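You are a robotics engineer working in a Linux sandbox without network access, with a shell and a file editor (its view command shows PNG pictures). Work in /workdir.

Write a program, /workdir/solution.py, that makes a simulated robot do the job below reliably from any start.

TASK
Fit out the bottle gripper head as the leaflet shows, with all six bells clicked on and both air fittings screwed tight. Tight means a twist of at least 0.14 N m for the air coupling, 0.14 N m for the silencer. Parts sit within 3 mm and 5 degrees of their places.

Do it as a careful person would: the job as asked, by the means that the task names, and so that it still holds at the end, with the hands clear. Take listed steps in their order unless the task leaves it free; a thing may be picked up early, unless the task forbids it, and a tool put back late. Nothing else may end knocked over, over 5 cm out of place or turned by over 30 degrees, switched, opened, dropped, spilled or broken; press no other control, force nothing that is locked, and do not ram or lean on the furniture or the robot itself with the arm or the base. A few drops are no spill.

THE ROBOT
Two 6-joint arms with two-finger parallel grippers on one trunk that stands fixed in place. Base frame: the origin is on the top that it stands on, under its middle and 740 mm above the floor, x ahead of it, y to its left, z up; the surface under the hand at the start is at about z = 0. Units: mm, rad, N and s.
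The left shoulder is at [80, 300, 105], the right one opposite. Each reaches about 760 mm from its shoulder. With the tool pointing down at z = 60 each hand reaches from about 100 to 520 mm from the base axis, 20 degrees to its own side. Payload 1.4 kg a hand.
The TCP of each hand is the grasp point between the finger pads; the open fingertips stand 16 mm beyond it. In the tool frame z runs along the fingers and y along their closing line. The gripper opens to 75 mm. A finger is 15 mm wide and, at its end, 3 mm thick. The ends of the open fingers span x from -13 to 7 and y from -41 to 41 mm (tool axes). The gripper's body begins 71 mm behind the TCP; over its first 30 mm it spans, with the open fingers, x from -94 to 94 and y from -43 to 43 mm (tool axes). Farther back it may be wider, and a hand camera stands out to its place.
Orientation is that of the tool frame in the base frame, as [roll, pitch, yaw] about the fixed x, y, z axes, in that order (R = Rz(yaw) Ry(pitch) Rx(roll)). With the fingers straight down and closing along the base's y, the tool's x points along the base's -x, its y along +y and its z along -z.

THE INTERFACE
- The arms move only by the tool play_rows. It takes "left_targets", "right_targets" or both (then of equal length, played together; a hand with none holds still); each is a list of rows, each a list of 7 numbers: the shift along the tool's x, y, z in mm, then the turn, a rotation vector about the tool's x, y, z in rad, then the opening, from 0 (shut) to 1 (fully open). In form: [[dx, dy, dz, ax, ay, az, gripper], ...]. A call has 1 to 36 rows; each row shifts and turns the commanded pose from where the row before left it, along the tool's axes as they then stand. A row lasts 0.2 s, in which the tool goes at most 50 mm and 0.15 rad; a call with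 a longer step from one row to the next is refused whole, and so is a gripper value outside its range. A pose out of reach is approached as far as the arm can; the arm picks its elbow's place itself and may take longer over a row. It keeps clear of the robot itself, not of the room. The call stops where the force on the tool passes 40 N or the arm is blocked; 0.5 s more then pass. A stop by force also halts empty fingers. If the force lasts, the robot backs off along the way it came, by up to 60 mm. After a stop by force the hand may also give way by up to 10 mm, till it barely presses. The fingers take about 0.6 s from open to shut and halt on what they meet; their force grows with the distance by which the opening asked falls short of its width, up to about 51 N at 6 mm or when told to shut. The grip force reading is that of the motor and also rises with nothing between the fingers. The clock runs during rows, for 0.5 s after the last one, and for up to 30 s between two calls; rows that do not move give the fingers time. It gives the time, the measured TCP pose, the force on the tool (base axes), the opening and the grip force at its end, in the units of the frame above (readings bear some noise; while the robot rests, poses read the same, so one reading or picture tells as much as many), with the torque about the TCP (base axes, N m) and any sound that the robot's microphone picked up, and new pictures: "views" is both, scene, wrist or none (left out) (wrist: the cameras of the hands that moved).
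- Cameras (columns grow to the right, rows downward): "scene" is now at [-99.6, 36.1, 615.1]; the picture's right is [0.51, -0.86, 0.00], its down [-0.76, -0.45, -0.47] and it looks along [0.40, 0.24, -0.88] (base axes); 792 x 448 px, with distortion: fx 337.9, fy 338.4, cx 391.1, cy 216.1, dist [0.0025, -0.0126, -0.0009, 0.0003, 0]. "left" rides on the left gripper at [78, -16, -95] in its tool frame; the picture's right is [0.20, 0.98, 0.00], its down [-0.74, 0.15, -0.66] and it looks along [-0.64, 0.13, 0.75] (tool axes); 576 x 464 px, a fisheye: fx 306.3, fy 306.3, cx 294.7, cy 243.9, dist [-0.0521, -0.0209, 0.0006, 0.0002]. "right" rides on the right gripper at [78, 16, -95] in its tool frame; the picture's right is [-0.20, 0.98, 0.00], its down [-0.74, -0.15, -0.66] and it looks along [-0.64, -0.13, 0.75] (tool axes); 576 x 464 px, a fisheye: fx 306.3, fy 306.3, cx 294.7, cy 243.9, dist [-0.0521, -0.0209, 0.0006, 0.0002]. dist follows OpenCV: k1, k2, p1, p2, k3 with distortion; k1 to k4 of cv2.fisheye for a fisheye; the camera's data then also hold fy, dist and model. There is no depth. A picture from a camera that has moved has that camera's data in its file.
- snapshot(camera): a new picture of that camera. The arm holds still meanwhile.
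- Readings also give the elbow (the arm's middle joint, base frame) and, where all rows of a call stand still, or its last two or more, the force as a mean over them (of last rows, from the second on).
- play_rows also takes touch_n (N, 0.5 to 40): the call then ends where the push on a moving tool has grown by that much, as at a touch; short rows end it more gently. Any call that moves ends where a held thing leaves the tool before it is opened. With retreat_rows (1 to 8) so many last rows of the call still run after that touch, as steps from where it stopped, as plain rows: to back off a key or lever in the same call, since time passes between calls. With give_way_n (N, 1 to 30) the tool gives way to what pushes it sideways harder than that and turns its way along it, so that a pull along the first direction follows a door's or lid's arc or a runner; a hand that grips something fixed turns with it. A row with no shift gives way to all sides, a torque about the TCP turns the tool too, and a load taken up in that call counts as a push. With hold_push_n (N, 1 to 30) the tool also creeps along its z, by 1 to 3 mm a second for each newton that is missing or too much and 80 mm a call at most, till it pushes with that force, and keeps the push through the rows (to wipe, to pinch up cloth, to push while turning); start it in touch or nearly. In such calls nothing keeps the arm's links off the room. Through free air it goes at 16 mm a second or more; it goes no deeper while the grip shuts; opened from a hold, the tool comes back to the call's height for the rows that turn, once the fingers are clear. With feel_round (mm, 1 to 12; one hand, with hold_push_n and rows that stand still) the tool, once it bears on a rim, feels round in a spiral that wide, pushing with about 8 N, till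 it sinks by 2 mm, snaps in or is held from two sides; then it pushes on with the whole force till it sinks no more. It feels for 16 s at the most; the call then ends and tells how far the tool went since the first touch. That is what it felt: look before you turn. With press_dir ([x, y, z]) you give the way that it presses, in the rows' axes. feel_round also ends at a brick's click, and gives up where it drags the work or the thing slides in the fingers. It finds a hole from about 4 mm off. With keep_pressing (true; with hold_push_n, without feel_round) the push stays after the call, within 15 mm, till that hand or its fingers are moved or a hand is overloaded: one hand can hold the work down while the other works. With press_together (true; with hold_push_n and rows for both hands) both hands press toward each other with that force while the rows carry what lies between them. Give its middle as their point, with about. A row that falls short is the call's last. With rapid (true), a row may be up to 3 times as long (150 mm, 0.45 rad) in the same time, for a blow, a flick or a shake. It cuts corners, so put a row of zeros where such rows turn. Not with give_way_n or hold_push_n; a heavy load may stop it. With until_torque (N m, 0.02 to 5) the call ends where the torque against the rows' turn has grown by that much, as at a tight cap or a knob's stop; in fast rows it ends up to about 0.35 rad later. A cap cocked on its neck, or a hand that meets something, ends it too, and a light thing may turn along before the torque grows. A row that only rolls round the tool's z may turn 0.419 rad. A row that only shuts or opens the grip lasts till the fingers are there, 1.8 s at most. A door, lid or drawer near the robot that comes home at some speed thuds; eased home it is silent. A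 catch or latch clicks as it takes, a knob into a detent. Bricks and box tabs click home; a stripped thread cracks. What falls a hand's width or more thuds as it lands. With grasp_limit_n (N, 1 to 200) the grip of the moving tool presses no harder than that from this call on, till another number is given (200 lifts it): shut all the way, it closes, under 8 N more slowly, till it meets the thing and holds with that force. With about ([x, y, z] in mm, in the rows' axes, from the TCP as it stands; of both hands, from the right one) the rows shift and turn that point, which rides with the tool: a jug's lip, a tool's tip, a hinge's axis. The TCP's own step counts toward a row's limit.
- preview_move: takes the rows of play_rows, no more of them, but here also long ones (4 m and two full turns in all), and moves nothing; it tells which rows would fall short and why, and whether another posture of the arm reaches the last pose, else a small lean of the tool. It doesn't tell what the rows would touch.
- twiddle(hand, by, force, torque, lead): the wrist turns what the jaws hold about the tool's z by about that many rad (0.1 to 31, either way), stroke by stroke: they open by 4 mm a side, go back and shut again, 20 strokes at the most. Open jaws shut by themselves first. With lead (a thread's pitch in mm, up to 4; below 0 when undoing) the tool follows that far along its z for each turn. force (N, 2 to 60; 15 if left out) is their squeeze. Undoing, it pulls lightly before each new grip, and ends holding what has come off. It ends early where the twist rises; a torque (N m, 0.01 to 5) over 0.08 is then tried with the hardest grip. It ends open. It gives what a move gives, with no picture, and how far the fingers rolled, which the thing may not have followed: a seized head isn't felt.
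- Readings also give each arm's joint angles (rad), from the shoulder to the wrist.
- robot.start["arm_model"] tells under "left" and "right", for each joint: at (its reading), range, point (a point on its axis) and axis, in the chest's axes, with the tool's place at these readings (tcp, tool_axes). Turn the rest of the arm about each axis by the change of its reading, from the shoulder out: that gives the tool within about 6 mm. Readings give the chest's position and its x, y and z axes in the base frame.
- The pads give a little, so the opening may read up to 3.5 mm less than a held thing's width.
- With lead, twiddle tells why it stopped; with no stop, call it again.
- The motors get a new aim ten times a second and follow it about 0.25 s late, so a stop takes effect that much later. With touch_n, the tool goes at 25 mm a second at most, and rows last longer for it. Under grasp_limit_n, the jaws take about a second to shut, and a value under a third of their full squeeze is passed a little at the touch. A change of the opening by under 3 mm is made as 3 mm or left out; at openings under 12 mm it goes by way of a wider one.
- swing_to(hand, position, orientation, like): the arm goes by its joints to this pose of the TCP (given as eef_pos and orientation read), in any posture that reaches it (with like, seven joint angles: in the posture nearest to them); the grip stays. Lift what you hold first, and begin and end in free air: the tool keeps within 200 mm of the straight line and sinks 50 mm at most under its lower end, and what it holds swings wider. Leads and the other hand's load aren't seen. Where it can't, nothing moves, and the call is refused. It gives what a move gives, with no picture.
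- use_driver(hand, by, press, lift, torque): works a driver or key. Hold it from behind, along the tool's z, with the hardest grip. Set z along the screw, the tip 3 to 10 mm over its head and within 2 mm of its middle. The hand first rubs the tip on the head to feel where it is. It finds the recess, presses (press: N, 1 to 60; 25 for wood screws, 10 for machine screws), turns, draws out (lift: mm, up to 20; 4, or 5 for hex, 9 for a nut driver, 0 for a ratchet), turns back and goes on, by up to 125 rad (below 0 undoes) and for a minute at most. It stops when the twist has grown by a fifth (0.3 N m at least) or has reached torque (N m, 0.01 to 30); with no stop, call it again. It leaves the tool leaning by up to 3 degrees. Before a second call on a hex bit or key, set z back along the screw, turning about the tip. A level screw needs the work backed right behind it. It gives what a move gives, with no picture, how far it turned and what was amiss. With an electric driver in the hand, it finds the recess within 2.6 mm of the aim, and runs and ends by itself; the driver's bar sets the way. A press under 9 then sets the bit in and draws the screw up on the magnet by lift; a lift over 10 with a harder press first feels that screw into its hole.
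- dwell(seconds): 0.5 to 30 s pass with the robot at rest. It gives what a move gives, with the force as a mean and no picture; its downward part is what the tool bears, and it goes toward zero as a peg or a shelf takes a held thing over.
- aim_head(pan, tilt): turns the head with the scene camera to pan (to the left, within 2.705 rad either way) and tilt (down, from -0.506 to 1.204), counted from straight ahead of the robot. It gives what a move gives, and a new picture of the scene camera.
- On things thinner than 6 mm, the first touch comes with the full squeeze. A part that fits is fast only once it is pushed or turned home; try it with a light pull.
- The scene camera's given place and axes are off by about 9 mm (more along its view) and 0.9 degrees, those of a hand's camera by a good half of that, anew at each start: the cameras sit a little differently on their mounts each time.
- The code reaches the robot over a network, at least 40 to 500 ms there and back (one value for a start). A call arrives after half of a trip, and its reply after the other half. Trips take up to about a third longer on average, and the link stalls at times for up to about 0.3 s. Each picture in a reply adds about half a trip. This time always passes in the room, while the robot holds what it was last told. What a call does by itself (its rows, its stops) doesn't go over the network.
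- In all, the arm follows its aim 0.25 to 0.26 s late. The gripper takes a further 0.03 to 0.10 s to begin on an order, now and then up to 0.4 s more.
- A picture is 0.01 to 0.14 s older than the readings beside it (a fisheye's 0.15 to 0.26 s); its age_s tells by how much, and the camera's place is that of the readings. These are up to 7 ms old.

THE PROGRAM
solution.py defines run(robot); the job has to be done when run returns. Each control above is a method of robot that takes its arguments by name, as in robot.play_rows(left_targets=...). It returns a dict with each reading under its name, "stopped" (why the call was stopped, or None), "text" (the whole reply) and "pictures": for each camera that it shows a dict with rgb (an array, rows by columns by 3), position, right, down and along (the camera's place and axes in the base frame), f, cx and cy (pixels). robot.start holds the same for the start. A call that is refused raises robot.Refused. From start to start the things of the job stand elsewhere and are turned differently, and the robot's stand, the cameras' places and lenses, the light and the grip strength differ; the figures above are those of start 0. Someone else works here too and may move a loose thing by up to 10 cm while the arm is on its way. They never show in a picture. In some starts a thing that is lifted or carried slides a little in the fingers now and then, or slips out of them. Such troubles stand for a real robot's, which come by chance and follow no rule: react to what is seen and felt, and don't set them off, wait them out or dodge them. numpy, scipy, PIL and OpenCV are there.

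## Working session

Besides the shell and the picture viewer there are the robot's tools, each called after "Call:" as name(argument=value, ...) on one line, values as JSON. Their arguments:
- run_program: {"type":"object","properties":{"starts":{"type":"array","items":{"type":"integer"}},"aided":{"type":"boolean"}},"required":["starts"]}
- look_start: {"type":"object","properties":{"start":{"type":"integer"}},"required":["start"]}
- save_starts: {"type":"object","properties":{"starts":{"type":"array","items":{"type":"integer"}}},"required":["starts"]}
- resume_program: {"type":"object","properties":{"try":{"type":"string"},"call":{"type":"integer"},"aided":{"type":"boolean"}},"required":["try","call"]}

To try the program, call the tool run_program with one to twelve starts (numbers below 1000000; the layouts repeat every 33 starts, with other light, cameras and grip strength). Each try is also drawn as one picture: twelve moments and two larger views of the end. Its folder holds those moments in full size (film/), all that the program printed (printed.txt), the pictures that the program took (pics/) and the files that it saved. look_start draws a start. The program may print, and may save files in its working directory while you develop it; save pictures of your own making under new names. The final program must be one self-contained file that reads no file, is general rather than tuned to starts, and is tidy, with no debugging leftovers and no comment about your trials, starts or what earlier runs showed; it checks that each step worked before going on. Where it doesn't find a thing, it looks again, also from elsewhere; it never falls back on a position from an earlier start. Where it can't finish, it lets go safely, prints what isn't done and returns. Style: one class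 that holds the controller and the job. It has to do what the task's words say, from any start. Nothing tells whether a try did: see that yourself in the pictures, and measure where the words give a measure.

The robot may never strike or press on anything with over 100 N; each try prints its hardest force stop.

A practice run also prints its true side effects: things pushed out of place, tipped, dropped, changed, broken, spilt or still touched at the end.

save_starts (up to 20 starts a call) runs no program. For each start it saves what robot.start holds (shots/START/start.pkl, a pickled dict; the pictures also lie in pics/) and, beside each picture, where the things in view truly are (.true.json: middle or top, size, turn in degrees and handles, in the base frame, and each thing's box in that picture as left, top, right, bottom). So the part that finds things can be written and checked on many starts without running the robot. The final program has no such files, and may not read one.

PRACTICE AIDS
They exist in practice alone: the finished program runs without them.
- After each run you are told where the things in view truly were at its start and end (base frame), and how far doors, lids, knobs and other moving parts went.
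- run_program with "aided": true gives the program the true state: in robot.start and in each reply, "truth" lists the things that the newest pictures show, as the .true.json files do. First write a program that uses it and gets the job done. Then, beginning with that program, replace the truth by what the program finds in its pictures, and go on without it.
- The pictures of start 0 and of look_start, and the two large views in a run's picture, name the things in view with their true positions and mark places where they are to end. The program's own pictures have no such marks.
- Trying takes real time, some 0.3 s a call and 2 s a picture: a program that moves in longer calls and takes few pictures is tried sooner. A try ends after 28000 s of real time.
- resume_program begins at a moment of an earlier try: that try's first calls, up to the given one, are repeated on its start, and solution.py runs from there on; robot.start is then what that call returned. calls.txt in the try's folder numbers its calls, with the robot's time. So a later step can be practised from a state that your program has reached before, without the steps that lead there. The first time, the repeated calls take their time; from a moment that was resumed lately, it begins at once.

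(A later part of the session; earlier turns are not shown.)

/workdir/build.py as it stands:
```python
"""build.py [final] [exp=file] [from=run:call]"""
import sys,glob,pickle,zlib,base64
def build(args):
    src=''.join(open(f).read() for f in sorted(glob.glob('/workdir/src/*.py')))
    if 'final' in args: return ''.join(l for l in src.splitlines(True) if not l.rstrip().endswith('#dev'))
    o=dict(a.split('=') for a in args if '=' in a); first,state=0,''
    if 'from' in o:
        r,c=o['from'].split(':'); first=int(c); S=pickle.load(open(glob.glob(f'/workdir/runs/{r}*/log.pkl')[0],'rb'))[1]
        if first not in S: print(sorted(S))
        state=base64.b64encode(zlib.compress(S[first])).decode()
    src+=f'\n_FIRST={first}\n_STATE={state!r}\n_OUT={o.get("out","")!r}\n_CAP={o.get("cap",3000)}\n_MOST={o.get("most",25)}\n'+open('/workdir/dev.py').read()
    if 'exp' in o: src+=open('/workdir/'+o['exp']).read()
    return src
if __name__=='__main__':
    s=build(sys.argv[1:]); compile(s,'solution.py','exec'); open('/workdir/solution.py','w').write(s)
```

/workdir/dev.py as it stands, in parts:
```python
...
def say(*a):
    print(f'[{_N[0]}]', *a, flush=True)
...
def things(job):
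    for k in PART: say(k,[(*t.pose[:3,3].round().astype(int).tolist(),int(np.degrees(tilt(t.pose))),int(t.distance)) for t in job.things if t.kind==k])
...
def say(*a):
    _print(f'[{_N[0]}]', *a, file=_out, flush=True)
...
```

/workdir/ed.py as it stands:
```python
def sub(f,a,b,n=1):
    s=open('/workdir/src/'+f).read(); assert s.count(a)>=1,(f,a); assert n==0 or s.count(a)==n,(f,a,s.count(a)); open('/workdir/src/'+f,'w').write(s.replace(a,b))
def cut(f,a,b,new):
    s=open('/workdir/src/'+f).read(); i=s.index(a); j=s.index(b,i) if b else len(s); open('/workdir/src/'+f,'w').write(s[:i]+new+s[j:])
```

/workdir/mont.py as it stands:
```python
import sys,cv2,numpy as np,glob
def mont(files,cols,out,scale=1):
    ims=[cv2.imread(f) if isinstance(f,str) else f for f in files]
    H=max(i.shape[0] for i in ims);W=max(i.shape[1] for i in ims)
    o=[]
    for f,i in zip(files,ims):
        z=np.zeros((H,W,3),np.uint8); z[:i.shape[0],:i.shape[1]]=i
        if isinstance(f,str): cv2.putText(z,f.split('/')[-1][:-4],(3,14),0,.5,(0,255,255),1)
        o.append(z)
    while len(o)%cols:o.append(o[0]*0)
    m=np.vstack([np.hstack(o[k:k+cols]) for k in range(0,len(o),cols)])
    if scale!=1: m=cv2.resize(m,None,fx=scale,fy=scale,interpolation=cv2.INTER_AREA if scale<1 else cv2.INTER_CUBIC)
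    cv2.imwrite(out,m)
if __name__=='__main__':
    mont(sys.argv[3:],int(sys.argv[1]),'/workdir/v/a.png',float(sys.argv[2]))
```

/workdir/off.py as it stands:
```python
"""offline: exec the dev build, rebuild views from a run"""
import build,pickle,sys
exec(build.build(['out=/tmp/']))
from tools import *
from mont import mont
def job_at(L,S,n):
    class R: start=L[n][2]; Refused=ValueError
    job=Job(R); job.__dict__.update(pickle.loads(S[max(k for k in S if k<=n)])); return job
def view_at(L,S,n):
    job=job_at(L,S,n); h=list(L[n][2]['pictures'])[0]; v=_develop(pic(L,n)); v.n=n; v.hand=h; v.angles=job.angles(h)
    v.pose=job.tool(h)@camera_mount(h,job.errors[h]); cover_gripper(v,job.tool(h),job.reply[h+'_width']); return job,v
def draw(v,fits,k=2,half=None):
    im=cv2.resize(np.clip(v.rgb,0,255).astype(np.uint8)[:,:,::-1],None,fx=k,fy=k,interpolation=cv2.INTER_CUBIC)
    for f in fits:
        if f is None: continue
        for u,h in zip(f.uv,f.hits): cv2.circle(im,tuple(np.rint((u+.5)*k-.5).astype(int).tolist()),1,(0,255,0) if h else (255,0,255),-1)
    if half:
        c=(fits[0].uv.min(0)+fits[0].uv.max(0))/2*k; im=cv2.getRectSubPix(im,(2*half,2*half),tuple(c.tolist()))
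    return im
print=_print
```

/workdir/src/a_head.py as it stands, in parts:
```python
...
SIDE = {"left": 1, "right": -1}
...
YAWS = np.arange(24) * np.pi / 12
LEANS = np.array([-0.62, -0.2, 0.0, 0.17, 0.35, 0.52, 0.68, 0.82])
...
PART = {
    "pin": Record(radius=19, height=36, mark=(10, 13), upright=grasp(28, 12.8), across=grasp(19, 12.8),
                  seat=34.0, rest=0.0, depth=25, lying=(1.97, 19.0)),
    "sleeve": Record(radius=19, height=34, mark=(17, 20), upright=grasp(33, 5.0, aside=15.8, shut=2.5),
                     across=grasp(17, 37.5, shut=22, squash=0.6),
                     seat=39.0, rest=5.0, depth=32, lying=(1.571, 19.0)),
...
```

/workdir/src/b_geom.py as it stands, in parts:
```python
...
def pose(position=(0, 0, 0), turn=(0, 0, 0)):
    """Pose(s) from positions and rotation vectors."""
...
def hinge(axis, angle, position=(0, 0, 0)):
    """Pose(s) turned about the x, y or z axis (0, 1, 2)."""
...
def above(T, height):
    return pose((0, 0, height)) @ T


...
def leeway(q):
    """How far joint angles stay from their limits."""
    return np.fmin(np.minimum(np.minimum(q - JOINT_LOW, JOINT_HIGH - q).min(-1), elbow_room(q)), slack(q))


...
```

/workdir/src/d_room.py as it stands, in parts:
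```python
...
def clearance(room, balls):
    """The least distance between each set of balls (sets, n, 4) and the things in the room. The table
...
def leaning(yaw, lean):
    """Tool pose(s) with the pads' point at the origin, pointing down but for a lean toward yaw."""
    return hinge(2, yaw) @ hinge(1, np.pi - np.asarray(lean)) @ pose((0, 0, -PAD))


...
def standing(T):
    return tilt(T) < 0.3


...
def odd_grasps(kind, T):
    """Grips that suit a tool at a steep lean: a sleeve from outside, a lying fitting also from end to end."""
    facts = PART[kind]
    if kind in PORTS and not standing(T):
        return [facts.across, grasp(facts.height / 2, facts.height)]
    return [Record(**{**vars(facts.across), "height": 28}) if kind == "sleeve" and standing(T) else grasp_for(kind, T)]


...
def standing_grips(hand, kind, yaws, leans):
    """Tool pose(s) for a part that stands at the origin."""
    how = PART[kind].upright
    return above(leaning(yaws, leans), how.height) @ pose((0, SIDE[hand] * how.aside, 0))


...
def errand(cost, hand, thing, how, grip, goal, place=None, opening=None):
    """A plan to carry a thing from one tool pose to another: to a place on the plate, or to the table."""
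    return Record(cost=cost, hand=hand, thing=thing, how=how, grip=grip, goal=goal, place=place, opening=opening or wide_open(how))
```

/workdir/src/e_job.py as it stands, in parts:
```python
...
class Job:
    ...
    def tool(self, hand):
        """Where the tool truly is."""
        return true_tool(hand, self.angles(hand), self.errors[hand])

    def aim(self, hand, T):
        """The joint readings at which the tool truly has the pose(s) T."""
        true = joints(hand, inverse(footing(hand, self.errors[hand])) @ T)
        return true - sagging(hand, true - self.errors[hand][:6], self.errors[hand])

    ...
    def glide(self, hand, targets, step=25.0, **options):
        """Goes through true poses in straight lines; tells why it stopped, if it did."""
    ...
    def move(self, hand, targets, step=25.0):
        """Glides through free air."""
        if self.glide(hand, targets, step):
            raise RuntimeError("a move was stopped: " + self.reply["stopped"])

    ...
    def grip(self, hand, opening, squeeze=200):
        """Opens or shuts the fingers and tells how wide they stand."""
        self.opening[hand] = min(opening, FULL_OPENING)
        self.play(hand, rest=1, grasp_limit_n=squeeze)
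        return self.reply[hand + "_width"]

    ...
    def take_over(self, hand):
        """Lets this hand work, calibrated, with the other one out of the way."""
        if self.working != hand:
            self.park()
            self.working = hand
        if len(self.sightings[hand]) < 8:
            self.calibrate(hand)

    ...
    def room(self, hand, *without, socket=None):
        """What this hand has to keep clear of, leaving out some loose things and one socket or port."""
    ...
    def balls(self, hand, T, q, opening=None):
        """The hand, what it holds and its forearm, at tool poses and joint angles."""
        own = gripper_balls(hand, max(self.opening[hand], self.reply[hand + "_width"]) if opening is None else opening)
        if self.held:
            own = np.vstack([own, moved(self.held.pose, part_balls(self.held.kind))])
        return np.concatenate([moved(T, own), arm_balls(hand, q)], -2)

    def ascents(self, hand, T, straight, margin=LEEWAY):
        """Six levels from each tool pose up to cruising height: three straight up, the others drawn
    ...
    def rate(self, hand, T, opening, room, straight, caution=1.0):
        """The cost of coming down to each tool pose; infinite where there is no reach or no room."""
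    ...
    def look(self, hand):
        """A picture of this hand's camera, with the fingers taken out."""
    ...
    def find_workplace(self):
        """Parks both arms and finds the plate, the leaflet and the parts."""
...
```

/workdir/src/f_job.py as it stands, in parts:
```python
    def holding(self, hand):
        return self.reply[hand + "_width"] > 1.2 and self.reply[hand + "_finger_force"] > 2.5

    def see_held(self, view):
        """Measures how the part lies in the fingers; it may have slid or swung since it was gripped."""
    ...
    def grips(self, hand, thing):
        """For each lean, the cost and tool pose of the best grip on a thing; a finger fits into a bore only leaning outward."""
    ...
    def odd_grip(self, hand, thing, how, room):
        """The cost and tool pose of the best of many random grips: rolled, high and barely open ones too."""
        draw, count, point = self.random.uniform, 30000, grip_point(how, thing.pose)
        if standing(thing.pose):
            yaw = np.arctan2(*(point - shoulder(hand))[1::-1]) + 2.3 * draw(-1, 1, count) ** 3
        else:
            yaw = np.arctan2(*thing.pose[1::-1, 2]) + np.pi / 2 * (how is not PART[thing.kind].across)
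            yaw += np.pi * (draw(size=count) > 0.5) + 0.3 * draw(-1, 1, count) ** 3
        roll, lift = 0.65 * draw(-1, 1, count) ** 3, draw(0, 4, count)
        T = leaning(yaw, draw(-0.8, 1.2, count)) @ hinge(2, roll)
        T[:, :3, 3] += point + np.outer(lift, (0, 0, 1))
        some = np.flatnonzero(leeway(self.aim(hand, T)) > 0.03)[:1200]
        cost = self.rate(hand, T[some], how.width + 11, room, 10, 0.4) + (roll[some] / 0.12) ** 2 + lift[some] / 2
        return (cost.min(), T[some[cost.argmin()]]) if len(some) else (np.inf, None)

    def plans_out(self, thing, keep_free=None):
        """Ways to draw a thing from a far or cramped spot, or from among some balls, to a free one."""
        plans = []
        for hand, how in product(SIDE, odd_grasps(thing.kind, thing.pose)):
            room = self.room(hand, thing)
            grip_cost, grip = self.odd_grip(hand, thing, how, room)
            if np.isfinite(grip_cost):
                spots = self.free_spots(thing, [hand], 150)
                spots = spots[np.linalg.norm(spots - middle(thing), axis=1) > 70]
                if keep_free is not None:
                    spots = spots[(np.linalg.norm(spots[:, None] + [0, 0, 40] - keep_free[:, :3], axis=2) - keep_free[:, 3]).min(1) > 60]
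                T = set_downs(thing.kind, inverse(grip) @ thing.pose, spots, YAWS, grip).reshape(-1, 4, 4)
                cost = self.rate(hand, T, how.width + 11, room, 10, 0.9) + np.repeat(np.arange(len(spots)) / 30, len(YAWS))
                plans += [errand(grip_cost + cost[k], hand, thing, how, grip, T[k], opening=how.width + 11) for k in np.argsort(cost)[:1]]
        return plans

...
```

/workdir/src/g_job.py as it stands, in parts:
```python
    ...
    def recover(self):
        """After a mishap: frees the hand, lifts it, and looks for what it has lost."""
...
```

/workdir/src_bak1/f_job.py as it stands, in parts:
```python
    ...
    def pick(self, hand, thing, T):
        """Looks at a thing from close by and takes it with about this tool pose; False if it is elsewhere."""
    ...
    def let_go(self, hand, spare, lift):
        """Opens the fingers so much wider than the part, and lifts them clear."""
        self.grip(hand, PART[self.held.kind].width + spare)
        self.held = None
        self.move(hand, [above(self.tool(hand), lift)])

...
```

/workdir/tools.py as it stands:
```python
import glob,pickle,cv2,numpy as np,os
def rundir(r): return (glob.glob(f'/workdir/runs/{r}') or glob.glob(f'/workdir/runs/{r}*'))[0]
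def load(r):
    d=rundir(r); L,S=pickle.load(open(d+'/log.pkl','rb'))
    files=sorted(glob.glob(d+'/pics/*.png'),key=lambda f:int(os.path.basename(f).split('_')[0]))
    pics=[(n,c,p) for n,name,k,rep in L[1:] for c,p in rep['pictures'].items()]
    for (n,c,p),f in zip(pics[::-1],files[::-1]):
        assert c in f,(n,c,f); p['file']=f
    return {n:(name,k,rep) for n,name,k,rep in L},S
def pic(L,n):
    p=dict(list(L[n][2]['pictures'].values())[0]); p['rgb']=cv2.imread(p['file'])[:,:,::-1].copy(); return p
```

```bash
cd /workdir; cat > u10.py <<'E'
exec(open('off.py').read())
L,S=load('018_start27'); job=job_at(L,S,140); things(job); print(job.plate[:3,3],np.degrees(np.arctan2(job.plate[1,0],job.plate[0,0])), job.stages)
job.barred={h:[] for h in SIDE}
print([(t.kind,t.pose[:3,3].round()) for t in job.things])
th=[t for t in job.things if t.kind=='pin'][0]
for h in SIDE:
    T=(pose(th.pose[:3,3])@standing_grips(h,'pin',YAWS,LEANS[:,None])).reshape(-1,4,4)
    q=job.aim(h,T); lw=leeway(q); print(h,(lw>0.03).sum())
    for k in np.flatnonzero(lw>0.0):
        path=job.ascents(h,T[k][None],14)[0]; qq=job.aim(h,path)
        print(LEANS[k//24],k%24*15,q[k],leeway(qq).round(2),clearance(job.room(h,th),job.balls(h,path,qq,24)).round())
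E
python3 u10.py; python3 - <<'E'
import cv2
im=cv2.imread('/workdir/runs/018_start27/film.png'); print(im.shape)
E
```

```text
[ 307.93 -194.41   -0.  ] -0.24688306136680585 [1, 1, 1, 1, 1, 0]
[('bell', array([596., 195.,  -1.])), ('bell', array([419., -11.,   2.])), ('bell', array([420., 136.,  -2.])), ('bell', array([192.,  61.,  -1.])), ('bell', array([226., 339.,  -1.])), ('bell', array([95., 80.,  0.])), ('coupling', array([329., 145.,  13.])), ('sleeve', array([ 482., -485.,    1.])), ('sleeve', array([ 465., -396.,    0.])), ('sleeve', array([ 320., -495.,    0.])), ('sleeve', array([ 233., -394.,   -1.])), ('pin', array([ 222., -256.,   -0.])), ('silencer', array([ 431., -161.,   13.])), ('sleeve', array([ 236., -650.,    0.])), ('sleeve', array([ 166., -482.,   -1.]))]
left 20
-0.62 45 [1.06 1.14 0.64 1.15 0.97 1.9 ] [0.06 0.05 0.04 0.16 0.14 0.14] [-22. -22. -15.   5.  39.  75.]
-0.62 165 [ 1.51  1.08  0.76  1.06  2.16 -1.95] [0.1  0.1  0.09 0.11 0.11 0.13] [-41. -37. -38. -22. -15.  -3.]
0.52 255 [ 1.24  1.13  0.45  1.09  1.29 -0.53] [ 0.01 -0.   -1.    0.14  0.14  0.16] [-5. -3. nan 32. 72. 95.]
0.52 270 [ 1.26  1.02  0.67  0.93  1.42 -0.27] [0.07 0.06 0.04 0.14 0.14 0.16] [-4. -3. -1. 28. 52. 89.]
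0.52 285 [ 1.29  0.99  0.72  0.88  1.56 -0.02] [0.09 0.08 0.06 0.17 0.16 0.13] [-4. -3. -1. 26. 52. 87.]
0.52 300 [1.31 1.02 0.68 0.91 1.7  0.23] [0.08 0.06 0.05 0.15 0.15 0.17] [-5. -3. -1. 26. 52. 91.]
0.52 315 [1.33 1.1  0.51 1.05 1.83 0.49] [ 0.02  0.01 -0.    0.16  0.15  0.17] [-4. -3.  1. 24. 55. 85.]
0.68 240 [ 1.19  1.01  0.72  0.92  1.05 -0.78] [0.09 0.08 0.06 0.17 0.16 0.14] [-15.  -8.  -4.  19.  55.  88.]
0.68 255 [ 1.21  0.88  0.99  0.67  1.2  -0.51] [0.23 0.22 0.2  0.13 0.13 0.16] [-13.  -7.  -1.  14.  55.  86.]
0.68 270 [ 1.25  0.81  1.12  0.53  1.37 -0.26] [0.32 0.31 0.29 0.22 0.16 0.14] [-5. -3. -1. 15. 52. 87.]
0.68 285 [ 1.28  0.79  1.17  0.48  1.56 -0.02] [0.36 0.34 0.33 0.25 0.14 0.17] [-5. -4. -1. 16. 50. 86.]
0.68 300 [1.32 0.8  1.13 0.52 1.74 0.22] [0.33 0.32 0.3  0.22 0.17 0.15] [-5. -3. -1. 18. 55. 79.]
0.68 315 [1.36 0.86 1.02 0.64 1.92 0.47] [0.25 0.24 0.22 0.15 0.15 0.13] [-4. -2.  1. 20. 55. 62.]
0.68 330 [1.39 0.98 0.78 0.87 2.07 0.74] [0.12 0.1  0.09 0.13 0.13 0.16] [-3. -2.  2. 30. 43. 56.]
0.82 225 [ 1.13  1.2   0.4   1.18  0.81 -1.09] [ 0.   -1.   -1.    0.14  0.14  0.15] [-10.  nan  nan  35.  75.  95.]
0.82 240 [ 1.15  0.89  1.01  0.65  0.94 -0.75] [0.25 0.23 0.22 0.14 0.15 0.13] [-22. -22. -21.   4.  40.  81.]
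0.82 255 [ 1.19  0.77  1.25  0.39  1.11 -0.47] [0.43 0.41 0.4  0.32 0.21 0.14] [-15. -15. -15.   8.  43.  82.]
0.82 270 [ 1.23  0.71  1.38  0.24  1.32 -0.24] [0.54 0.52 0.51 0.43 0.32 0.19] [-5. -4. -1. 15. 50. 89.]
0.82 285 [ 1.28  0.68  1.42  0.19  1.55 -0.02] [0.58 0.57 0.55 0.47 0.36 0.23] [-5. -4. -1. 17. 50. 84.]
0.82 300 [1.34 0.7  1.39 0.22 1.78 0.2 ] [0.55 0.54 0.52 0.44 0.33 0.21] [-5. -3. -1. 19. 51. 73.]
0.82 315 [1.38 0.76 1.28 0.36 2.   0.43] [0.45 0.44 0.42 0.35 0.24 0.16] [-5. -2.  0. 21. 48. 50.]
0.82 330 [1.42 0.87 1.06 0.6  2.18 0.71] [0.28 0.27 0.25 0.18 0.13 0.17] [-3. -1.  3. 16. 23. 37.]
0.82 345 [1.44 1.1  0.59 1.04 2.32 1.03] [0.05 0.03 0.02 0.12 0.13 0.14] [-5. -3. -0.  3. 12. 29.]
right 101
-0.62 0 [0.13 0.44 1.95 1.38 1.49 0.07] [0.16 0.13 0.11 0.13 0.15 0.14] [-23. -21. -17.  13.  47.  76.]
-0.62 15 [ 0.25  0.45  1.94  1.39  1.57 -0.05] [0.15 0.13 0.1  0.13 0.15 0.15] [-18. -15. -14.  13.  48.  73.]
-0.62 30 [ 0.37  0.44  1.96  1.37  1.66 -0.17] [0.16 0.14 0.11 0.14 0.12 0.15] [-25. -22. -15.  13.  49.  69.]
-0.62 45 [ 0.49  0.41  2.    1.35  1.74 -0.29] [0.19 0.16 0.14 0.12 0.13 0.15] [-22. -22. -15.  13.  50.  67.]
-0.62 60 [ 0.6   0.36  2.07  1.3   1.82 -0.41] [0.23 0.21 0.18 0.12 0.12 0.14] [-19. -18. -15.  13.  51.  65.]
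-0.62 75 [ 0.72  0.29  2.16  1.24  1.89 -0.54] [0.29 0.26 0.24 0.14 0.12 0.14] [-28. -22. -15.   8.  52.  64.]
-0.62 90 [ 0.83  0.2   2.26  1.17  1.97 -0.68] [0.36 0.33 0.3  0.17 0.13 0.13] [-11. -10.  -9.  12.  52.  65.]
-0.62 105 [ 0.94  0.09  2.38  1.1   2.03 -0.83] [0.44 0.4  0.37 0.23 0.13 0.17] [-4. -3. -1. 16. 51. 63.]
-0.62 120 [ 1.04 -0.05  2.51  1.02  2.09 -1.  ] [0.49 0.48 0.44 0.29 0.13 0.15] [-5. -3. -1. 17. 51. 50.]
-0.62 135 [ 1.13 -0.22  2.65  0.96  2.14 -1.2 ] [0.41 0.42 0.44 0.33 0.15 0.13] [-4. -3.  1. 20. 47. 30.]
-0.62 150 [ 1.2  -0.46  2.78  0.93  2.18 -1.43] [0.28 0.3  0.32 0.35 0.17 0.16] [-2. -2.  2. 19. 19.  9.]
-0.62 165 [ 1.2  -0.78  2.89  0.97  2.18 -1.74] [0.17 0.19 0.22 0.32 0.19 0.15] [ -9.  -9.  -9.  -8.  -8. -24.]
-0.62 225 [-0.73 -0.72  2.87  0.96  0.95  1.61] [0.18 0.2  0.23 0.34 0.18 0.11] [ -5.  -5.  -5.  -5.  -5. -17.]
-0.62 240 [-0.7  -0.41  2.76  0.94  0.96  1.31] [0.29 0.31 0.34 0.35 0.17 0.17] [-5. -3. -1. 14. 23. 16.]
-0.62 255 [-0.63 -0.19  2.63  0.97  1.    1.09] [0.43 0.44 0.46 0.33 0.14 0.2 ] [-4. -3. -1. 13. 48. 39.]
-0.62 270 [-0.54 -0.02  2.49  1.03  1.05  0.9 ] [0.5  0.47 0.43 0.28 0.12 0.13] [-11.  -5.  -1.  12.  49.  42.]
-0.62 285 [-0.44  0.11  2.37  1.11  1.11  0.73] [0.43 0.39 0.36 0.22 0.14 0.11] [-12.  -9.  -8.  11.  52.  55.]
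-0.62 300 [-0.33  0.22  2.25  1.19  1.18  0.58] [0.35 0.32 0.29 0.16 0.14 0.13] [-21. -17. -17.  11.  51.  63.]
-0.62 315 [-0.22  0.31  2.14  1.25  1.25  0.44] [0.28 0.25 0.23 0.13 0.14 0.14] [-24. -21. -17.  13.  49.  80.]
-0.62 330 [-0.1   0.37  2.06  1.31  1.33  0.31] [0.23 0.2  0.17 0.15 0.14 0.13] [-17. -15. -14.  14.  47.  83.]
-0.62 345 [0.01 0.42 1.99 1.35 1.41 0.19] [0.18 0.16 0.13 0.15 0.13 0.14] [-19. -19. -15.  13.  47.  80.]
-0.2 0 [0.16 0.03 2.22 1.11 1.53 0.12] [0.22 0.22 0.23 0.24 0.15 0.14] [-16.  -9.  -6.  16.  49.  77.]
-0.2 15 [ 0.25  0.04  2.21  1.11  1.57 -0.05] [0.17 0.17 0.18 0.2  0.15 0.14] [-13.  -9.  -6.  14.  48.  72.]
-0.2 30 [ 0.33  0.03  2.22  1.11  1.6  -0.23] [0.16 0.17 0.17 0.2  0.15 0.15] [-5. -4. -2. 14. 48. 71.]
-0.2 45 [ 0.41  0.01  2.24  1.1   1.64 -0.41] [0.21 0.21 0.22 0.25 0.12 0.15] [-7. -3. -0. 13. 48. 73.]
-0.2 60 [ 0.49 -0.03  2.28  1.08  1.67 -0.59] [0.29 0.3  0.31 0.26 0.14 0.12] [-7. -3. -0. 13. 48. 85.]
-0.2 75 [ 0.56 -0.09  2.33  1.06  1.7  -0.77] [0.4  0.41 0.41 0.28 0.15 0.13] [-6. -4. -0. 14. 49. 90.]
-0.2 90 [ 0.63 -0.16  2.39  1.05  1.73 -0.97] [0.49 0.46 0.43 0.29 0.13 0.14] [-5. -3. -0. 13. 49. 83.]
-0.2 105 [ 0.68 -0.25  2.45  1.03  1.75 -1.18] [0.5  0.47 0.44 0.3  0.14 0.15] [-5. -4. -0. 14. 49. 76.]
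-0.2 120 [ 0.72 -0.35  2.52  1.02  1.76 -1.41] [0.51 0.48 0.45 0.31 0.15 0.12] [-4. -4.  1. 16. 50. 72.]
-0.2 135 [ 0.73 -0.47  2.58  1.02  1.76 -1.67] [0.39 0.39 0.39 0.31 0.15 0.13] [-3. -3.  1. 19. 51. 53.]
-0.2 150 [ 0.69 -0.59  2.64  1.03  1.75 -1.97] [0.09 0.09 0.09 0.09 0.09 0.13] [-1. -1.  2. 22. 31. 32.]
-0.2 240 [-0.22 -0.57  2.63  1.03  1.38  1.84] [0.22 0.22 0.22 0.22 0.15 0.12] [-4. -4.  1. 14. 34. 35.]
-0.2 255 [-0.24 -0.44  2.58  1.02  1.37  1.55] [0.48 0.48 0.45 0.31 0.15 0.12] [-5. -4. -0. 13. 48. 56.]
-0.2 270 [-0.23 -0.33  2.51  1.02  1.38  1.3 ] [0.51 0.48 0.45 0.31 0.15 0.15] [-5. -3. -0. 13. 48. 70.]
-0.2 285 [-0.19 -0.23  2.44  1.03  1.39  1.07] [0.5  0.47 0.44 0.3  0.14 0.14] [-8. -7. -3. 14. 48. 77.]
-0.2 300 [-0.14 -0.15  2.38  1.05  1.41  0.86] [0.49 0.45 0.42 0.29 0.12 0.14] [-15.  -9.  -6.  15.  49.  84.]
-0.2 315 [-0.07 -0.08  2.32  1.07  1.44  0.67] [0.47 0.44 0.41 0.28 0.15 0.13] [-16.  -9.  -5.  17.  50.  87.]
-0.2 330 [ 0.   -0.03  2.27  1.08  1.47  0.48] [0.41 0.42 0.39 0.26 0.13 0.15] [-8. -8. -2. 19. 52. 86.]
-0.2 345 [0.08 0.01 2.24 1.1  1.5  0.3 ] [0.3  0.31 0.32 0.25 0.12 0.15] [-11.  -9.  -2.  18.  50.  85.]
0.0 0 [ 0.19 -0.18  2.35  0.99  1.57  0.15] [0.13 0.14 0.15 0.21 0.2  0.15] [-9. -3. -3. 17. 50. 74.]
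0.0 15 [ 0.24 -0.17  2.34  0.98  1.57 -0.05] [0.06 0.07 0.08 0.14 0.2  0.15] [-9. -4. -4. 15. 49. 69.]
0.0 30 [ 0.3  -0.18  2.35  0.99  1.57 -0.26] [0.06 0.08 0.09 0.15 0.2  0.15] [-5. -2. -1. 14. 48. 69.]
0.0 45 [ 0.35 -0.19  2.36  0.99  1.57 -0.47] [0.14 0.16 0.17 0.22 0.19 0.15] [-7. -3.  1. 13. 48. 72.]
0.0 60 [ 0.4  -0.22  2.38  0.99  1.56 -0.68] [0.27 0.28 0.29 0.35 0.19 0.14] [-7. -4.  1. 13. 48. 80.]
0.0 75 [ 0.44 -0.25  2.4   1.    1.56 -0.9 ] [0.41 0.42 0.44 0.34 0.18 0.14] [-6. -4.  1. 13. 48. 89.]
0.0 90 [ 0.48 -0.29  2.43  1.02  1.56 -1.13] [0.52 0.49 0.46 0.33 0.16 0.12] [-4. -3.  1. 13. 48. 86.]
0.0 105 [ 0.5  -0.34  2.46  1.03  1.56 -1.37] [0.5  0.47 0.44 0.31 0.15 0.15] [-5. -4.  1. 14. 48. 80.]
0.0 120 [ 0.51 -0.39  2.5   1.05  1.56 -1.62] [0.43 0.43 0.42 0.29 0.13 0.13] [-4. -3.  1. 16. 49. 74.]
0.0 135 [ 0.5  -0.45  2.53  1.08  1.56 -1.9 ] [0.16 0.16 0.16 0.16 0.14 0.15] [-3. -2.  1. 19. 51. 53.]
0.0 255 [-0.02 -0.44  2.52  1.07  1.57  1.78] [0.28 0.28 0.28 0.27 0.14 0.15] [-5. -4.  1. 13. 49. 56.]
0.0 270 [-0.03 -0.39  2.49  1.05  1.57  1.51] [0.49 0.45 0.42 0.29 0.13 0.13] [-4. -3.  1. 13. 48. 75.]
0.0 285 [-0.02 -0.33  2.46  1.03  1.57  1.26] [0.51 0.47 0.44 0.31 0.15 0.15] [-7. -4. -2. 14. 48. 80.]
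0.0 300 [ 0.01 -0.29  2.43  1.01  1.57  1.02] [0.52 0.49 0.46 0.33 0.17 0.13] [-9. -4. -4. 16. 49. 86.]
0.0 315 [ 0.04 -0.25  2.4   1.    1.57  0.79] [0.53 0.5  0.47 0.34 0.18 0.14] [-9. -3. -2. 18. 50. 89.]
0.0 330 [ 0.09 -0.21  2.38  0.99  1.57  0.57] [0.39 0.4  0.41 0.35 0.19 0.14] [-5. -2.  1. 21. 51. 89.]
0.0 345 [ 0.14 -0.19  2.36  0.99  1.57  0.36] [0.25 0.26 0.27 0.32 0.19 0.15] [-7. -2.  1. 20. 51. 84.]
0.17 0 [ 0.22 -0.36  2.46  0.89  1.6   0.18] [0.03 0.05 0.07 0.14 0.24 0.14] [-5. -0.  1. 14. 38. 74.]
0.17 45 [ 0.28 -0.36  2.46  0.91  1.48 -0.54] [0.08 0.09 0.11 0.18 0.27 0.12] [-6. -3.  1. 13. 38. 74.]
0.17 60 [ 0.3  -0.37  2.46  0.93  1.45 -0.78] [0.24 0.26 0.27 0.34 0.25 0.14] [-6. -4.  1. 14. 48. 78.]
0.17 75 [ 0.31 -0.37  2.46  0.97  1.42 -1.03] [0.42 0.43 0.44 0.37 0.21 0.14] [-6. -4. -0. 13. 48. 87.]
0.17 90 [ 0.32 -0.37  2.46  1.01  1.4  -1.28] [0.53 0.49 0.46 0.33 0.17 0.14] [-4. -3. -0. 13. 48. 83.]
0.17 105 [ 0.32 -0.37  2.46  1.05  1.39 -1.55] [0.48 0.45 0.42 0.29 0.13 0.13] [-5. -3. -0. 15. 48. 80.]
0.17 120 [ 0.32 -0.37  2.46  1.1   1.4  -1.81] [0.25 0.25 0.25 0.24 0.16 0.13] [-4. -3. -0. 17. 50. 72.]
0.17 255 [ 0.16 -0.37  2.47  1.14  1.72  1.97] [0.09 0.09 0.09 0.09 0.11 0.13] [-5. -3. -0. 14. 49. 56.]
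0.17 270 [ 0.16 -0.37  2.46  1.09  1.74  1.69] [0.36 0.36 0.36 0.25 0.13 0.14] [-4. -3. -0. 13. 49. 74.]
0.17 285 [ 0.16 -0.37  2.46  1.05  1.74  1.43] [0.49 0.46 0.42 0.3  0.14 0.14] [-6. -4. -0. 14. 49. 80.]
0.17 300 [ 0.16 -0.37  2.46  1.    1.73  1.17] [0.53 0.5  0.47 0.34 0.18 0.15] [-6. -4.  0. 16. 50. 83.]
0.17 315 [ 0.17 -0.37  2.46  0.96  1.71  0.91] [0.54 0.54 0.51 0.38 0.22 0.15] [-6. -3.  1. 18. 51. 88.]
0.17 330 [ 0.19 -0.37  2.46  0.93  1.68  0.67] [0.36 0.38 0.39 0.41 0.25 0.14] [-5. -1.  2. 22. 52. 90.]
0.17 345 [ 0.2  -0.36  2.46  0.91  1.64  0.42] [0.19 0.21 0.22 0.29 0.28 0.13] [-3.  1.  3. 20. 52. 85.]
0.35 45 [ 0.18 -0.54  2.57  0.84  1.37 -0.62] [0.01 0.03 0.04 0.13 0.25 0.21] [-5. -4.  1.  6. 18. 54.]
0.35 60 [ 0.15 -0.5   2.54  0.89  1.3  -0.9 ] [0.21 0.22 0.24 0.32 0.3  0.15] [-5. -4.  0. 14. 42. 68.]
0.35 75 [ 0.14 -0.46  2.51  0.96  1.24 -1.18] [0.4  0.42 0.43 0.39 0.23 0.15] [-5. -4. -1. 13. 48. 81.]
0.35 90 [ 0.13 -0.4   2.48  1.03  1.22 -1.47] [0.51 0.48 0.44 0.31 0.16 0.15] [-4. -3. -1. 14. 48. 77.]
0.35 105 [ 0.13 -0.35  2.45  1.1   1.22 -1.75] [0.31 0.31 0.31 0.24 0.15 0.14] [-5. -3. -1. 15. 50. 74.]
0.35 120 [ 0.14 -0.3   2.42  1.17  1.24 -2.02] [ 0.04  0.04  0.04  0.04  0.01 -0.05] [-4. -2. -1. 18. 52. 62.]
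0.35 270 [ 0.34 -0.3   2.42  1.16  1.9   1.9 ] [0.16 0.16 0.16 0.16 0.12 0.12] [-4. -3. -1. 14. 50. 67.]
0.35 285 [ 0.35 -0.36  2.46  1.09  1.92  1.63] [0.43 0.41 0.38 0.25 0.13 0.12] [-5. -4. -1. 14. 50. 76.]
0.35 300 [ 0.35 -0.41  2.49  1.02  1.91  1.35] [0.52 0.49 0.46 0.33 0.17 0.13] [-5. -4.  0. 16. 51. 80.]
0.35 315 [ 0.34 -0.46  2.52  0.94  1.88  1.06] [0.51 0.53 0.53 0.4  0.24 0.13] [-5. -4.  1. 18. 52. 86.]
0.35 330 [ 0.32 -0.51  2.55  0.88  1.83  0.78] [0.32 0.34 0.35 0.43 0.31 0.16] [-5. -2.  3. 21. 53. 88.]
0.35 345 [ 0.3  -0.55  2.57  0.83  1.75  0.5 ] [0.12 0.14 0.16 0.24 0.35 0.21] [-2.  1.  3. 20. 39. 66.]
0.52 60 [-0.02 -0.6   2.61  0.87  1.12 -1.04] [0.16 0.18 0.19 0.28 0.32 0.18] [-5. -3. -1. 14. 37. 54.]
0.52 75 [-0.05 -0.49  2.55  0.97  1.06 -1.36] [0.37 0.39 0.4  0.37 0.21 0.12] [-4. -3. -1. 14. 48. 75.]
0.52 90 [-0.05 -0.37  2.49  1.07  1.05 -1.67] [0.39 0.39 0.39 0.27 0.13 0.13] [-4. -3. -1. 14. 49. 55.]
0.52 105 [-0.04 -0.27  2.43  1.17  1.07 -1.95] [ 0.11  0.11  0.11  0.11 -0.02 -0.87] [-5. -3. -1. 16. 53. 21.]
0.52 285 [ 0.52 -0.29  2.44  1.15  2.07  1.83] [ 0.23  0.23  0.23  0.18  0.13 -0.62] [-4. -3. -1. 15. 52. 21.]
0.52 300 [ 0.54 -0.39  2.5   1.05  2.09  1.55] [0.48 0.45 0.42 0.28 0.12 0.13] [-5. -3. -1. 17. 51. 64.]
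0.52 315 [ 0.53 -0.5   2.56  0.95  2.07  1.24] [0.46 0.48 0.49 0.39 0.23 0.15] [-4. -3.  1. 19. 52. 76.]
0.52 330 [ 0.49 -0.62  2.62  0.86  2.    0.91] [0.26 0.27 0.29 0.38 0.34 0.2 ] [-3. -3.  2. 22. 54. 76.]
0.52 345 [ 0.43 -0.71  2.67  0.79  1.89  0.58] [0.06 0.07 0.09 0.18 0.31 0.28] [-2. -0.  4. 21. 30. 49.]
0.68 60 [-0.2  -0.64  2.67  0.88  0.93 -1.2 ] [0.09 0.11 0.12 0.21 0.3  0.17] [-5. -3. -1. 14. 37. 44.]
0.68 75 [-0.23 -0.46  2.58  1.01  0.89 -1.56] [ 0.33  0.34  0.36  0.32  0.16 -0.74] [-5. -4. -1. 14. 49.  6.]
0.68 90 [-0.22 -0.29  2.48  1.14  0.91 -1.88] [ 0.18  0.18  0.18  0.18 -0.8  -0.81] [-5. -3. -1. 15. -9. 18.]
0.68 285 [ 0.67 -0.18  2.41  1.23  2.18  2.04] [ 0.02  0.02  0.02 -0.04 -1.02 -1.03] [ -5.  -4.  -1.  17. -10.  21.]
0.68 300 [ 0.7  -0.32  2.5   1.12  2.23  1.76] [ 0.3   0.3   0.3   0.21 -0.95 -0.96] [-5. -3. -1. 18. -8. 17.]
0.68 315 [ 0.71 -0.48  2.59  0.99  2.24  1.44] [ 0.41  0.42  0.44  0.34  0.19 -0.87] [-4. -2.  1. 20. 52. -4.]
0.68 330 [ 0.68 -0.67  2.68  0.86  2.19  1.07] [0.17 0.19 0.21 0.3  0.33 0.19] [-3. -2.  2. 23. 47. 68.]
0.82 60 [-0.38 -0.62  2.7   0.92  0.76 -1.39] [ 0.02  0.03  0.05  0.14  0.25 -0.66] [ -5.  -4.  -1.  14.  38. -25.]
0.82 75 [-0.38 -0.37  2.59  1.07  0.76 -1.78] [ 0.28  0.28  0.28  0.25 -0.46 -0.59] [ -5.  -4.  -1.  15. -14.   7.]
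0.82 300 [ 0.83 -0.21  2.49  1.19  2.34  1.97] [ 0.09  0.09  0.09  0.1  -0.66 -0.66] [ -5.  -3.  -1.  19. -13.  16.]
0.82 315 [ 0.86 -0.41  2.6   1.05  2.38  1.65] [ 0.38  0.39  0.4   0.27 -0.55 -0.59] [ -5.  -2.   0.  21. -17.  -6.]
0.82 330 [ 0.85 -0.66  2.72  0.89  2.37  1.25] [0.08 0.1  0.11 0.21 0.28 0.15] [-3. -1.  3. 24. 39. 63.]
(1000, 1280, 3)
```

```bash
cd /workdir; cat > /tmp/e.py <<'E'
from ed import *
cut('f_job.py','''        roll, lift = 0.65''','''    def plans_out''','''        roll, lift, shift = 0.65 * draw(-1, 1, count) ** 3, draw(0, 4, count), draw(-3, 6, count)
        T = leaning(yaw, draw(-0.8, 1.2, count)) @ hinge(2, roll) @ pose(np.outer(shift, (1, 0, 0)))
        T[:, :3, 3] += point + np.outer(lift, (0, 0, 1))
        q = self.aim(hand, T)
        some = np.flatnonzero(leeway(q) > 0.03)[:5000]
        if len(some):
            some = some[clearance(room, self.balls(hand, T[some], q[some], how.width + 11)) > 0.6][:900]
        cost = self.rate(hand, T[some], how.width + 11, room, 10, 0.4) if len(some) else np.zeros(0)
        cost += (roll[some] / 0.12) ** 2 + lift[some] / 2 + (shift[some] / 3) ** 2
        return (cost.min(), T[some[cost.argmin()]]) if len(some) else (np.inf, None)

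''')
sub('f_job.py','rolled, high and barely open ones too','rolled, high, off-centre and barely open ones too')
E
PYTHONPATH=. python3 /tmp/e.py; time python3 p1.py 27 7 22 29
```

```text
27 26 19 4.8 pir[586, -577]>[396, -479] l38 c6; pir[221, -256]>[296, -579] l20 c17; bel[225, 339]>[174, 96] l9 c3; sir[431, -161]>[382, -486]ly l0 c59
7 27 28 6.8 pir[674, -217]>[337, -461] l46 c9; pir[720, -156]>[121, 67] l52 c15; slr[623, -417]>[372, -461] l38 c5; STUCK sleeve [[782.0, -416.0, -0.0]]; sil[323, 290]>[152, -54]ly l29 c66
22 32 33 4.0 pir[658, -282]>[346, -459] l38 c6; pir[770, -180]>[399, -406] l60 c44; pir[709, -74]>[417, -389] l52 c16; slr[496, -463]>[470, -424]ly l9 c59; slr[470, -424]>[366, -437] l38 c10; slr[778, -282]>[435, -371] l59 c37; slr[735, -347]>[417, -389] l51 c12; slr[715, -448]>[435, -371] l50 c12; bel[-105, 16]>[121, 20] l46 c11; sil[298, 177]>[129, 30]ly l0 c59
29 24 19 5.1 pir[188, -314]>[370, -478] l16 c10; bel[563, 188]>[164, 69] l20 c5
real	1m39.826s
user	1m38.113s
sys	0m0.845s
```

```bash
cd /workdir; cat > /tmp/e.py <<'E'
from ed import *
sub('f_job.py','''        roll, lift, shift = 0.65 * draw(-1, 1, count) ** 3, draw(0, 4, count), draw(-3, 6, count)
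        T = leaning(yaw, draw(-0.8, 1.2, count)) @ hinge(2, roll) @ pose(np.outer(shift, (1, 0, 0)))
''','''        roll, lift, shift = 0.65 * draw(-1, 1, count) ** 3, draw(0, 3, count), draw((-3, 0, -3), (6, 0, 0), (count, 3))
        T = leaning(yaw, draw(-0.8, 1.2, count)) @ hinge(2, roll) @ pose(shift)
''')
sub('f_job.py','(shift[some] / 3) ** 2','((shift[some] / 3) ** 2).sum(1)')
E
PYTHONPATH=. python3 /tmp/e.py; cat > u10.py <<'E'
exec(open('off.py').read())
import time
L,S=load('015_start7'); job=job_at(L,S,max(L)); job.stages=[1]*6
job.things=[t for t in job.things if t.kind!='pin' and (t.kind!='sleeve' or t.pose[0,3]>750)]
th=[t for t in job.things if t.kind=='sleeve'][0]; how=odd_grasps('sleeve',th.pose)[0]
print(job.leaflet[:3,3],job.plate[:3,3],th.pose[:3,3],job.errors['right'])
_r=job.rate
def rate(h,T,*a):
    c=_r(h,T,*a); print(len(T),np.isfinite(c).sum()); return c
job.rate=rate
for i in range(5):
    t=time.time(); c,T=job.odd_grip('right',th,how,job.room('right',th)); print(c,time.time()-t)
    if T is not None:
        p=job.ascents('right',T[None],10)[0]; q=job.aim('right',p); print(q[0],leeway(q),clearance(job.room('right',th),job.balls('right',p,q,48)))
E
python3 u10.py
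```

```text
[508.44  49.5    3.25] [ 388.37 -181.78    0.  ] [ 782.03 -416.17   -0.14] [0.   0.   0.   0.   0.   0.   0.   0.   0.   0.   0.   0.   0.   0.   0.   0.   0.   0.   0.   0.   0.   0.01]
8 4
46.76677370117861 0.1849825382232666
[-0.21  1.21  0.7   0.05  1.53  0.62] [0.08 0.08 0.08 0.16 0.16 0.13] [ 5.   10.   15.   50.9  90.9  95.47]
13 8
41.67719449577115 0.1975691318511963
[-0.21  1.24  0.61  0.14  1.52  0.6 ] [0.05 0.05 0.04 0.13 0.12 0.16] [ 8.86 13.86 18.86 52.55 92.55 95.47]
12 9
43.005306264424334 0.18061113357543945
[-0.19  1.23  0.65  0.11  1.57  0.62] [0.07 0.06 0.06 0.14 0.13 0.17] [ 5.6  10.6  15.6  51.7  91.7  95.47]
13 10
47.251072222064664 0.18250012397766113
[-0.2   1.25  0.6   0.17  1.54  0.61] [0.05 0.04 0.04 0.18 0.17 0.14] [ 5.32 10.32 15.32 55.59 95.47 95.47]
13 9
42.60505974866172 0.19264960289001465
[-0.2   1.23  0.64  0.11  1.54  0.61] [0.06 0.06 0.05 0.14 0.13 0.16] [ 6.09 11.09 16.09 52.47 92.47 95.47]
```

```bash
cd /workdir; sed -i 's/self.random.uniform, 30000/self.random.uniform, 100000/' src/f_job.py; cat > x9.py <<'E'

def experiment(job):
    job.find_workplace(); hand='right'; job.take_over(hand)
    for shut in (2.5, 0, 3.5):
      for height in (33, 31, 29):
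        for k in (2, 4, 5):
            PART['sleeve'].upright.shut=shut; PART['sleeve'].upright.height=height
            opts=[(job.grips(hand,t),t) for t in job.things if t.kind=='sleeve' and standing(t.pose)]
            (c,T),t=min(opts,key=lambda o:o[0][0][k]); how=PART['sleeve'].upright
            if not np.isfinite(c[k]): continue
            try:
                if not job.pick(errand(0,hand,t,how,T[k],T[k])): continue
                w=job.reply[hand+'_width'],job.reply[hand+'_finger_force']
                A=job.tool(hand); job.move(hand,[above(A,30)]); job.see_held(job.look(hand)); job.move(hand,[above(A,-8)]); job.glide(hand,[above(A,-15)],4,touch_n=5)
                rest=job.tool(hand)@job.held.pose; B=job.tool(hand)
                job.let_go(hand,16,30); job.grip(hand,0); stuck=job.holding(hand)
                say('RESULT',shut,height,LEANS[k],w,'STUCK' if stuck else 'free')
                if stuck:
                    job.move(hand,[above(B,-2)]); job.grip(hand,30); job.move(hand,[B@pose((0,8,0))]); job.move(hand,[above(B,30)]); job.grip(hand,0); say('still',job.holding(hand))
                    if job.holding(hand): return
                t.pose=pose(rest[:3,3]*[1,1,0]); job.things.append(t)
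            except RuntimeError as e:
                say('ERR',e); job.recover()
E
python3 build.py exp=x9.py cap=2000
```

```text
(no output)
```

Call:
run_program(starts=[7,5])

```text
start 7: the program ran to its end; ended at 551 s after 433 calls; force stops 0; side effects: none; picture: runs/020_start7/film.png
truly, at the start (base frame, mm): centring pin middle [680.0, -212.0, 18.0], turned 25.0 degrees; rubber sleeve middle [786.0, -412.0, 17.0], turned 66.0 degrees; centring pin middle [366.0, -328.0, 18.0], turned 107.0 degrees; rubber sleeve middle [532.0, -377.0, 17.0], turned -119.0 degrees; centring pin middle [283.0, -402.0, 18.0], turned 178.0 degrees; rubber sleeve middle [486.0, -490.0, 17.0], turned -32.0 degrees; centring pin middle [393.0, -494.0, 18.0], turned 112.0 degrees; rubber sleeve middle [626.0, -410.0, 17.0], turned 38.0 degrees; centring pin middle [452.0, -49.0, 18.0], turned 116.0 degrees; rubber sleeve middle [593.0, -101.0, 17.0], turned 136.0 degrees; centring pin middle [727.0, -151.0, 18.0], turned -163.0 degrees; rubber sleeve middle [585.0, -321.0, 17.0], turned 139.0 degrees; guide bell middle [129.0, -25.0, 25.0], turned -28.0 degrees; guide bell middle [270.0, 26.0, 25.0], turned -122.0 degrees; guide bell middle [47.0, 153.0, 25.0], turned -156.0 degrees; guide bell middle [-82.0, -52.0, 25.0], turned -73.0 degrees
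truly, at the end (base frame, mm): centring pin middle [680.0, -212.0, 18.0], turned 25.0 degrees; rubber sleeve middle [786.0, -412.0, 17.0], turned 66.0 degrees; centring pin middle [366.0, -328.0, 18.0], turned 107.0 degrees; rubber sleeve middle [547.0, -383.0, 17.0], turned -178.0 degrees; rubber sleeve middle [514.0, -501.0, 17.0], turned -91.0 degrees; rubber sleeve middle [626.0, -410.0, 17.0], turned 38.0 degrees; centring pin middle [452.0, -49.0, 18.0], turned 116.0 degrees; rubber sleeve middle [593.0, -101.0, 17.0], turned 136.0 degrees; centring pin middle [727.0, -151.0, 18.0], turned -163.0 degrees; rubber sleeve middle [604.0, -314.0, 17.0], turned 117.0 degrees; guide bell middle [129.0, -25.0, 25.0], turned -28.0 degrees; guide bell middle [270.0, 26.0, 25.0], turned -122.0 degrees; guide bell middle [47.0, 153.0, 25.0], turned -156.0 degrees; guide bell middle [-82.0, -52.0, 25.0], turned -73.0 degrees; guide bell middle [190.0, 194.0, 25.0], turned 41.0 degrees; guide bell middle [345.0, 65.0, 25.0], turned -52.0 degrees

start 5: the program ran to its end; ended at 582 s after 424 calls; force stops 0; side effects: none; picture: runs/020_start5/film.png
truly, at the start (base frame, mm): centring pin middle [217.0, -167.0, 18.0], turned -124.0 degrees; rubber sleeve middle [171.0, 92.0, 17.0], turned -107.0 degrees; centring pin middle [457.0, -11.0, 18.0], turned 122.0 degrees; rubber sleeve middle [330.0, -441.0, 17.0], turned 121.0 degrees; centring pin middle [342.0, -328.0, 18.0], turned -24.0 degrees; rubber sleeve middle [654.0, -252.0, 17.0], turned -176.0 degrees; centring pin middle [354.0, -222.0, 18.0], turned -21.0 degrees; rubber sleeve middle [248.0, -249.0, 17.0], turned 153.0 degrees; centring pin middle [445.0, -307.0, 18.0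], turned -124.0 degrees; rubber sleeve middle [478.0, -163.0, 17.0], turned -95.0 degrees; centring pin middle [364.0, -128.0, 18.0], turned -150.0 degrees; rubber sleeve middle [468.0, -389.0, 17.0], turned 96.0 degrees; guide bell middle [463.0, 381.0, 25.0], turned -48.0 degrees; guide bell middle [95.0, 112.0, 25.0], turned 81.0 degrees; guide bell middle [274.0, 424.0, 25.0], turned -103.0 degrees; guide bell middle [424.0, 118.0, 25.0], turned 129.0 degrees
truly, at the end (base frame, mm): centring pin middle [217.0, -167.0, 18.0], turned -124.0 degrees; rubber sleeve middle [171.0, 92.0, 17.0], turned -107.0 degrees; centring pin middle [457.0, -11.0, 18.0], turned 122.0 degrees; rubber sleeve middle [358.0, -434.0, 17.0], turned 74.0 degrees; centring pin middle [342.0, -328.0, 18.0], turned -24.0 degrees; rubber sleeve middle [654.0, -252.0, 17.0], turned -176.0 degrees; centring pin middle [354.0, -222.0, 18.0], turned -21.0 degrees; rubber sleeve middle [248.0, -249.0, 17.0], turned 153.0 degrees; centring pin middle [445.0, -307.0, 18.0], turned -124.0 degrees; rubber sleeve middle [478.0, -163.0, 17.0], turned -95.0 degrees; centring pin middle [364.0, -128.0, 18.0], turned -150.0 degrees; rubber sleeve middle [478.0, -388.0, 17.0], turned 91.0 degrees; guide bell middle [463.0, 381.0, 25.0], turned -48.0 degrees; guide bell middle [95.0, 112.0, 25.0], turned 81.0 degrees; guide bell middle [274.0, 424.0, 25.0], turned -103.0 degrees; guide bell middle [424.0, 118.0, 25.0], turned 129.0 degrees
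```

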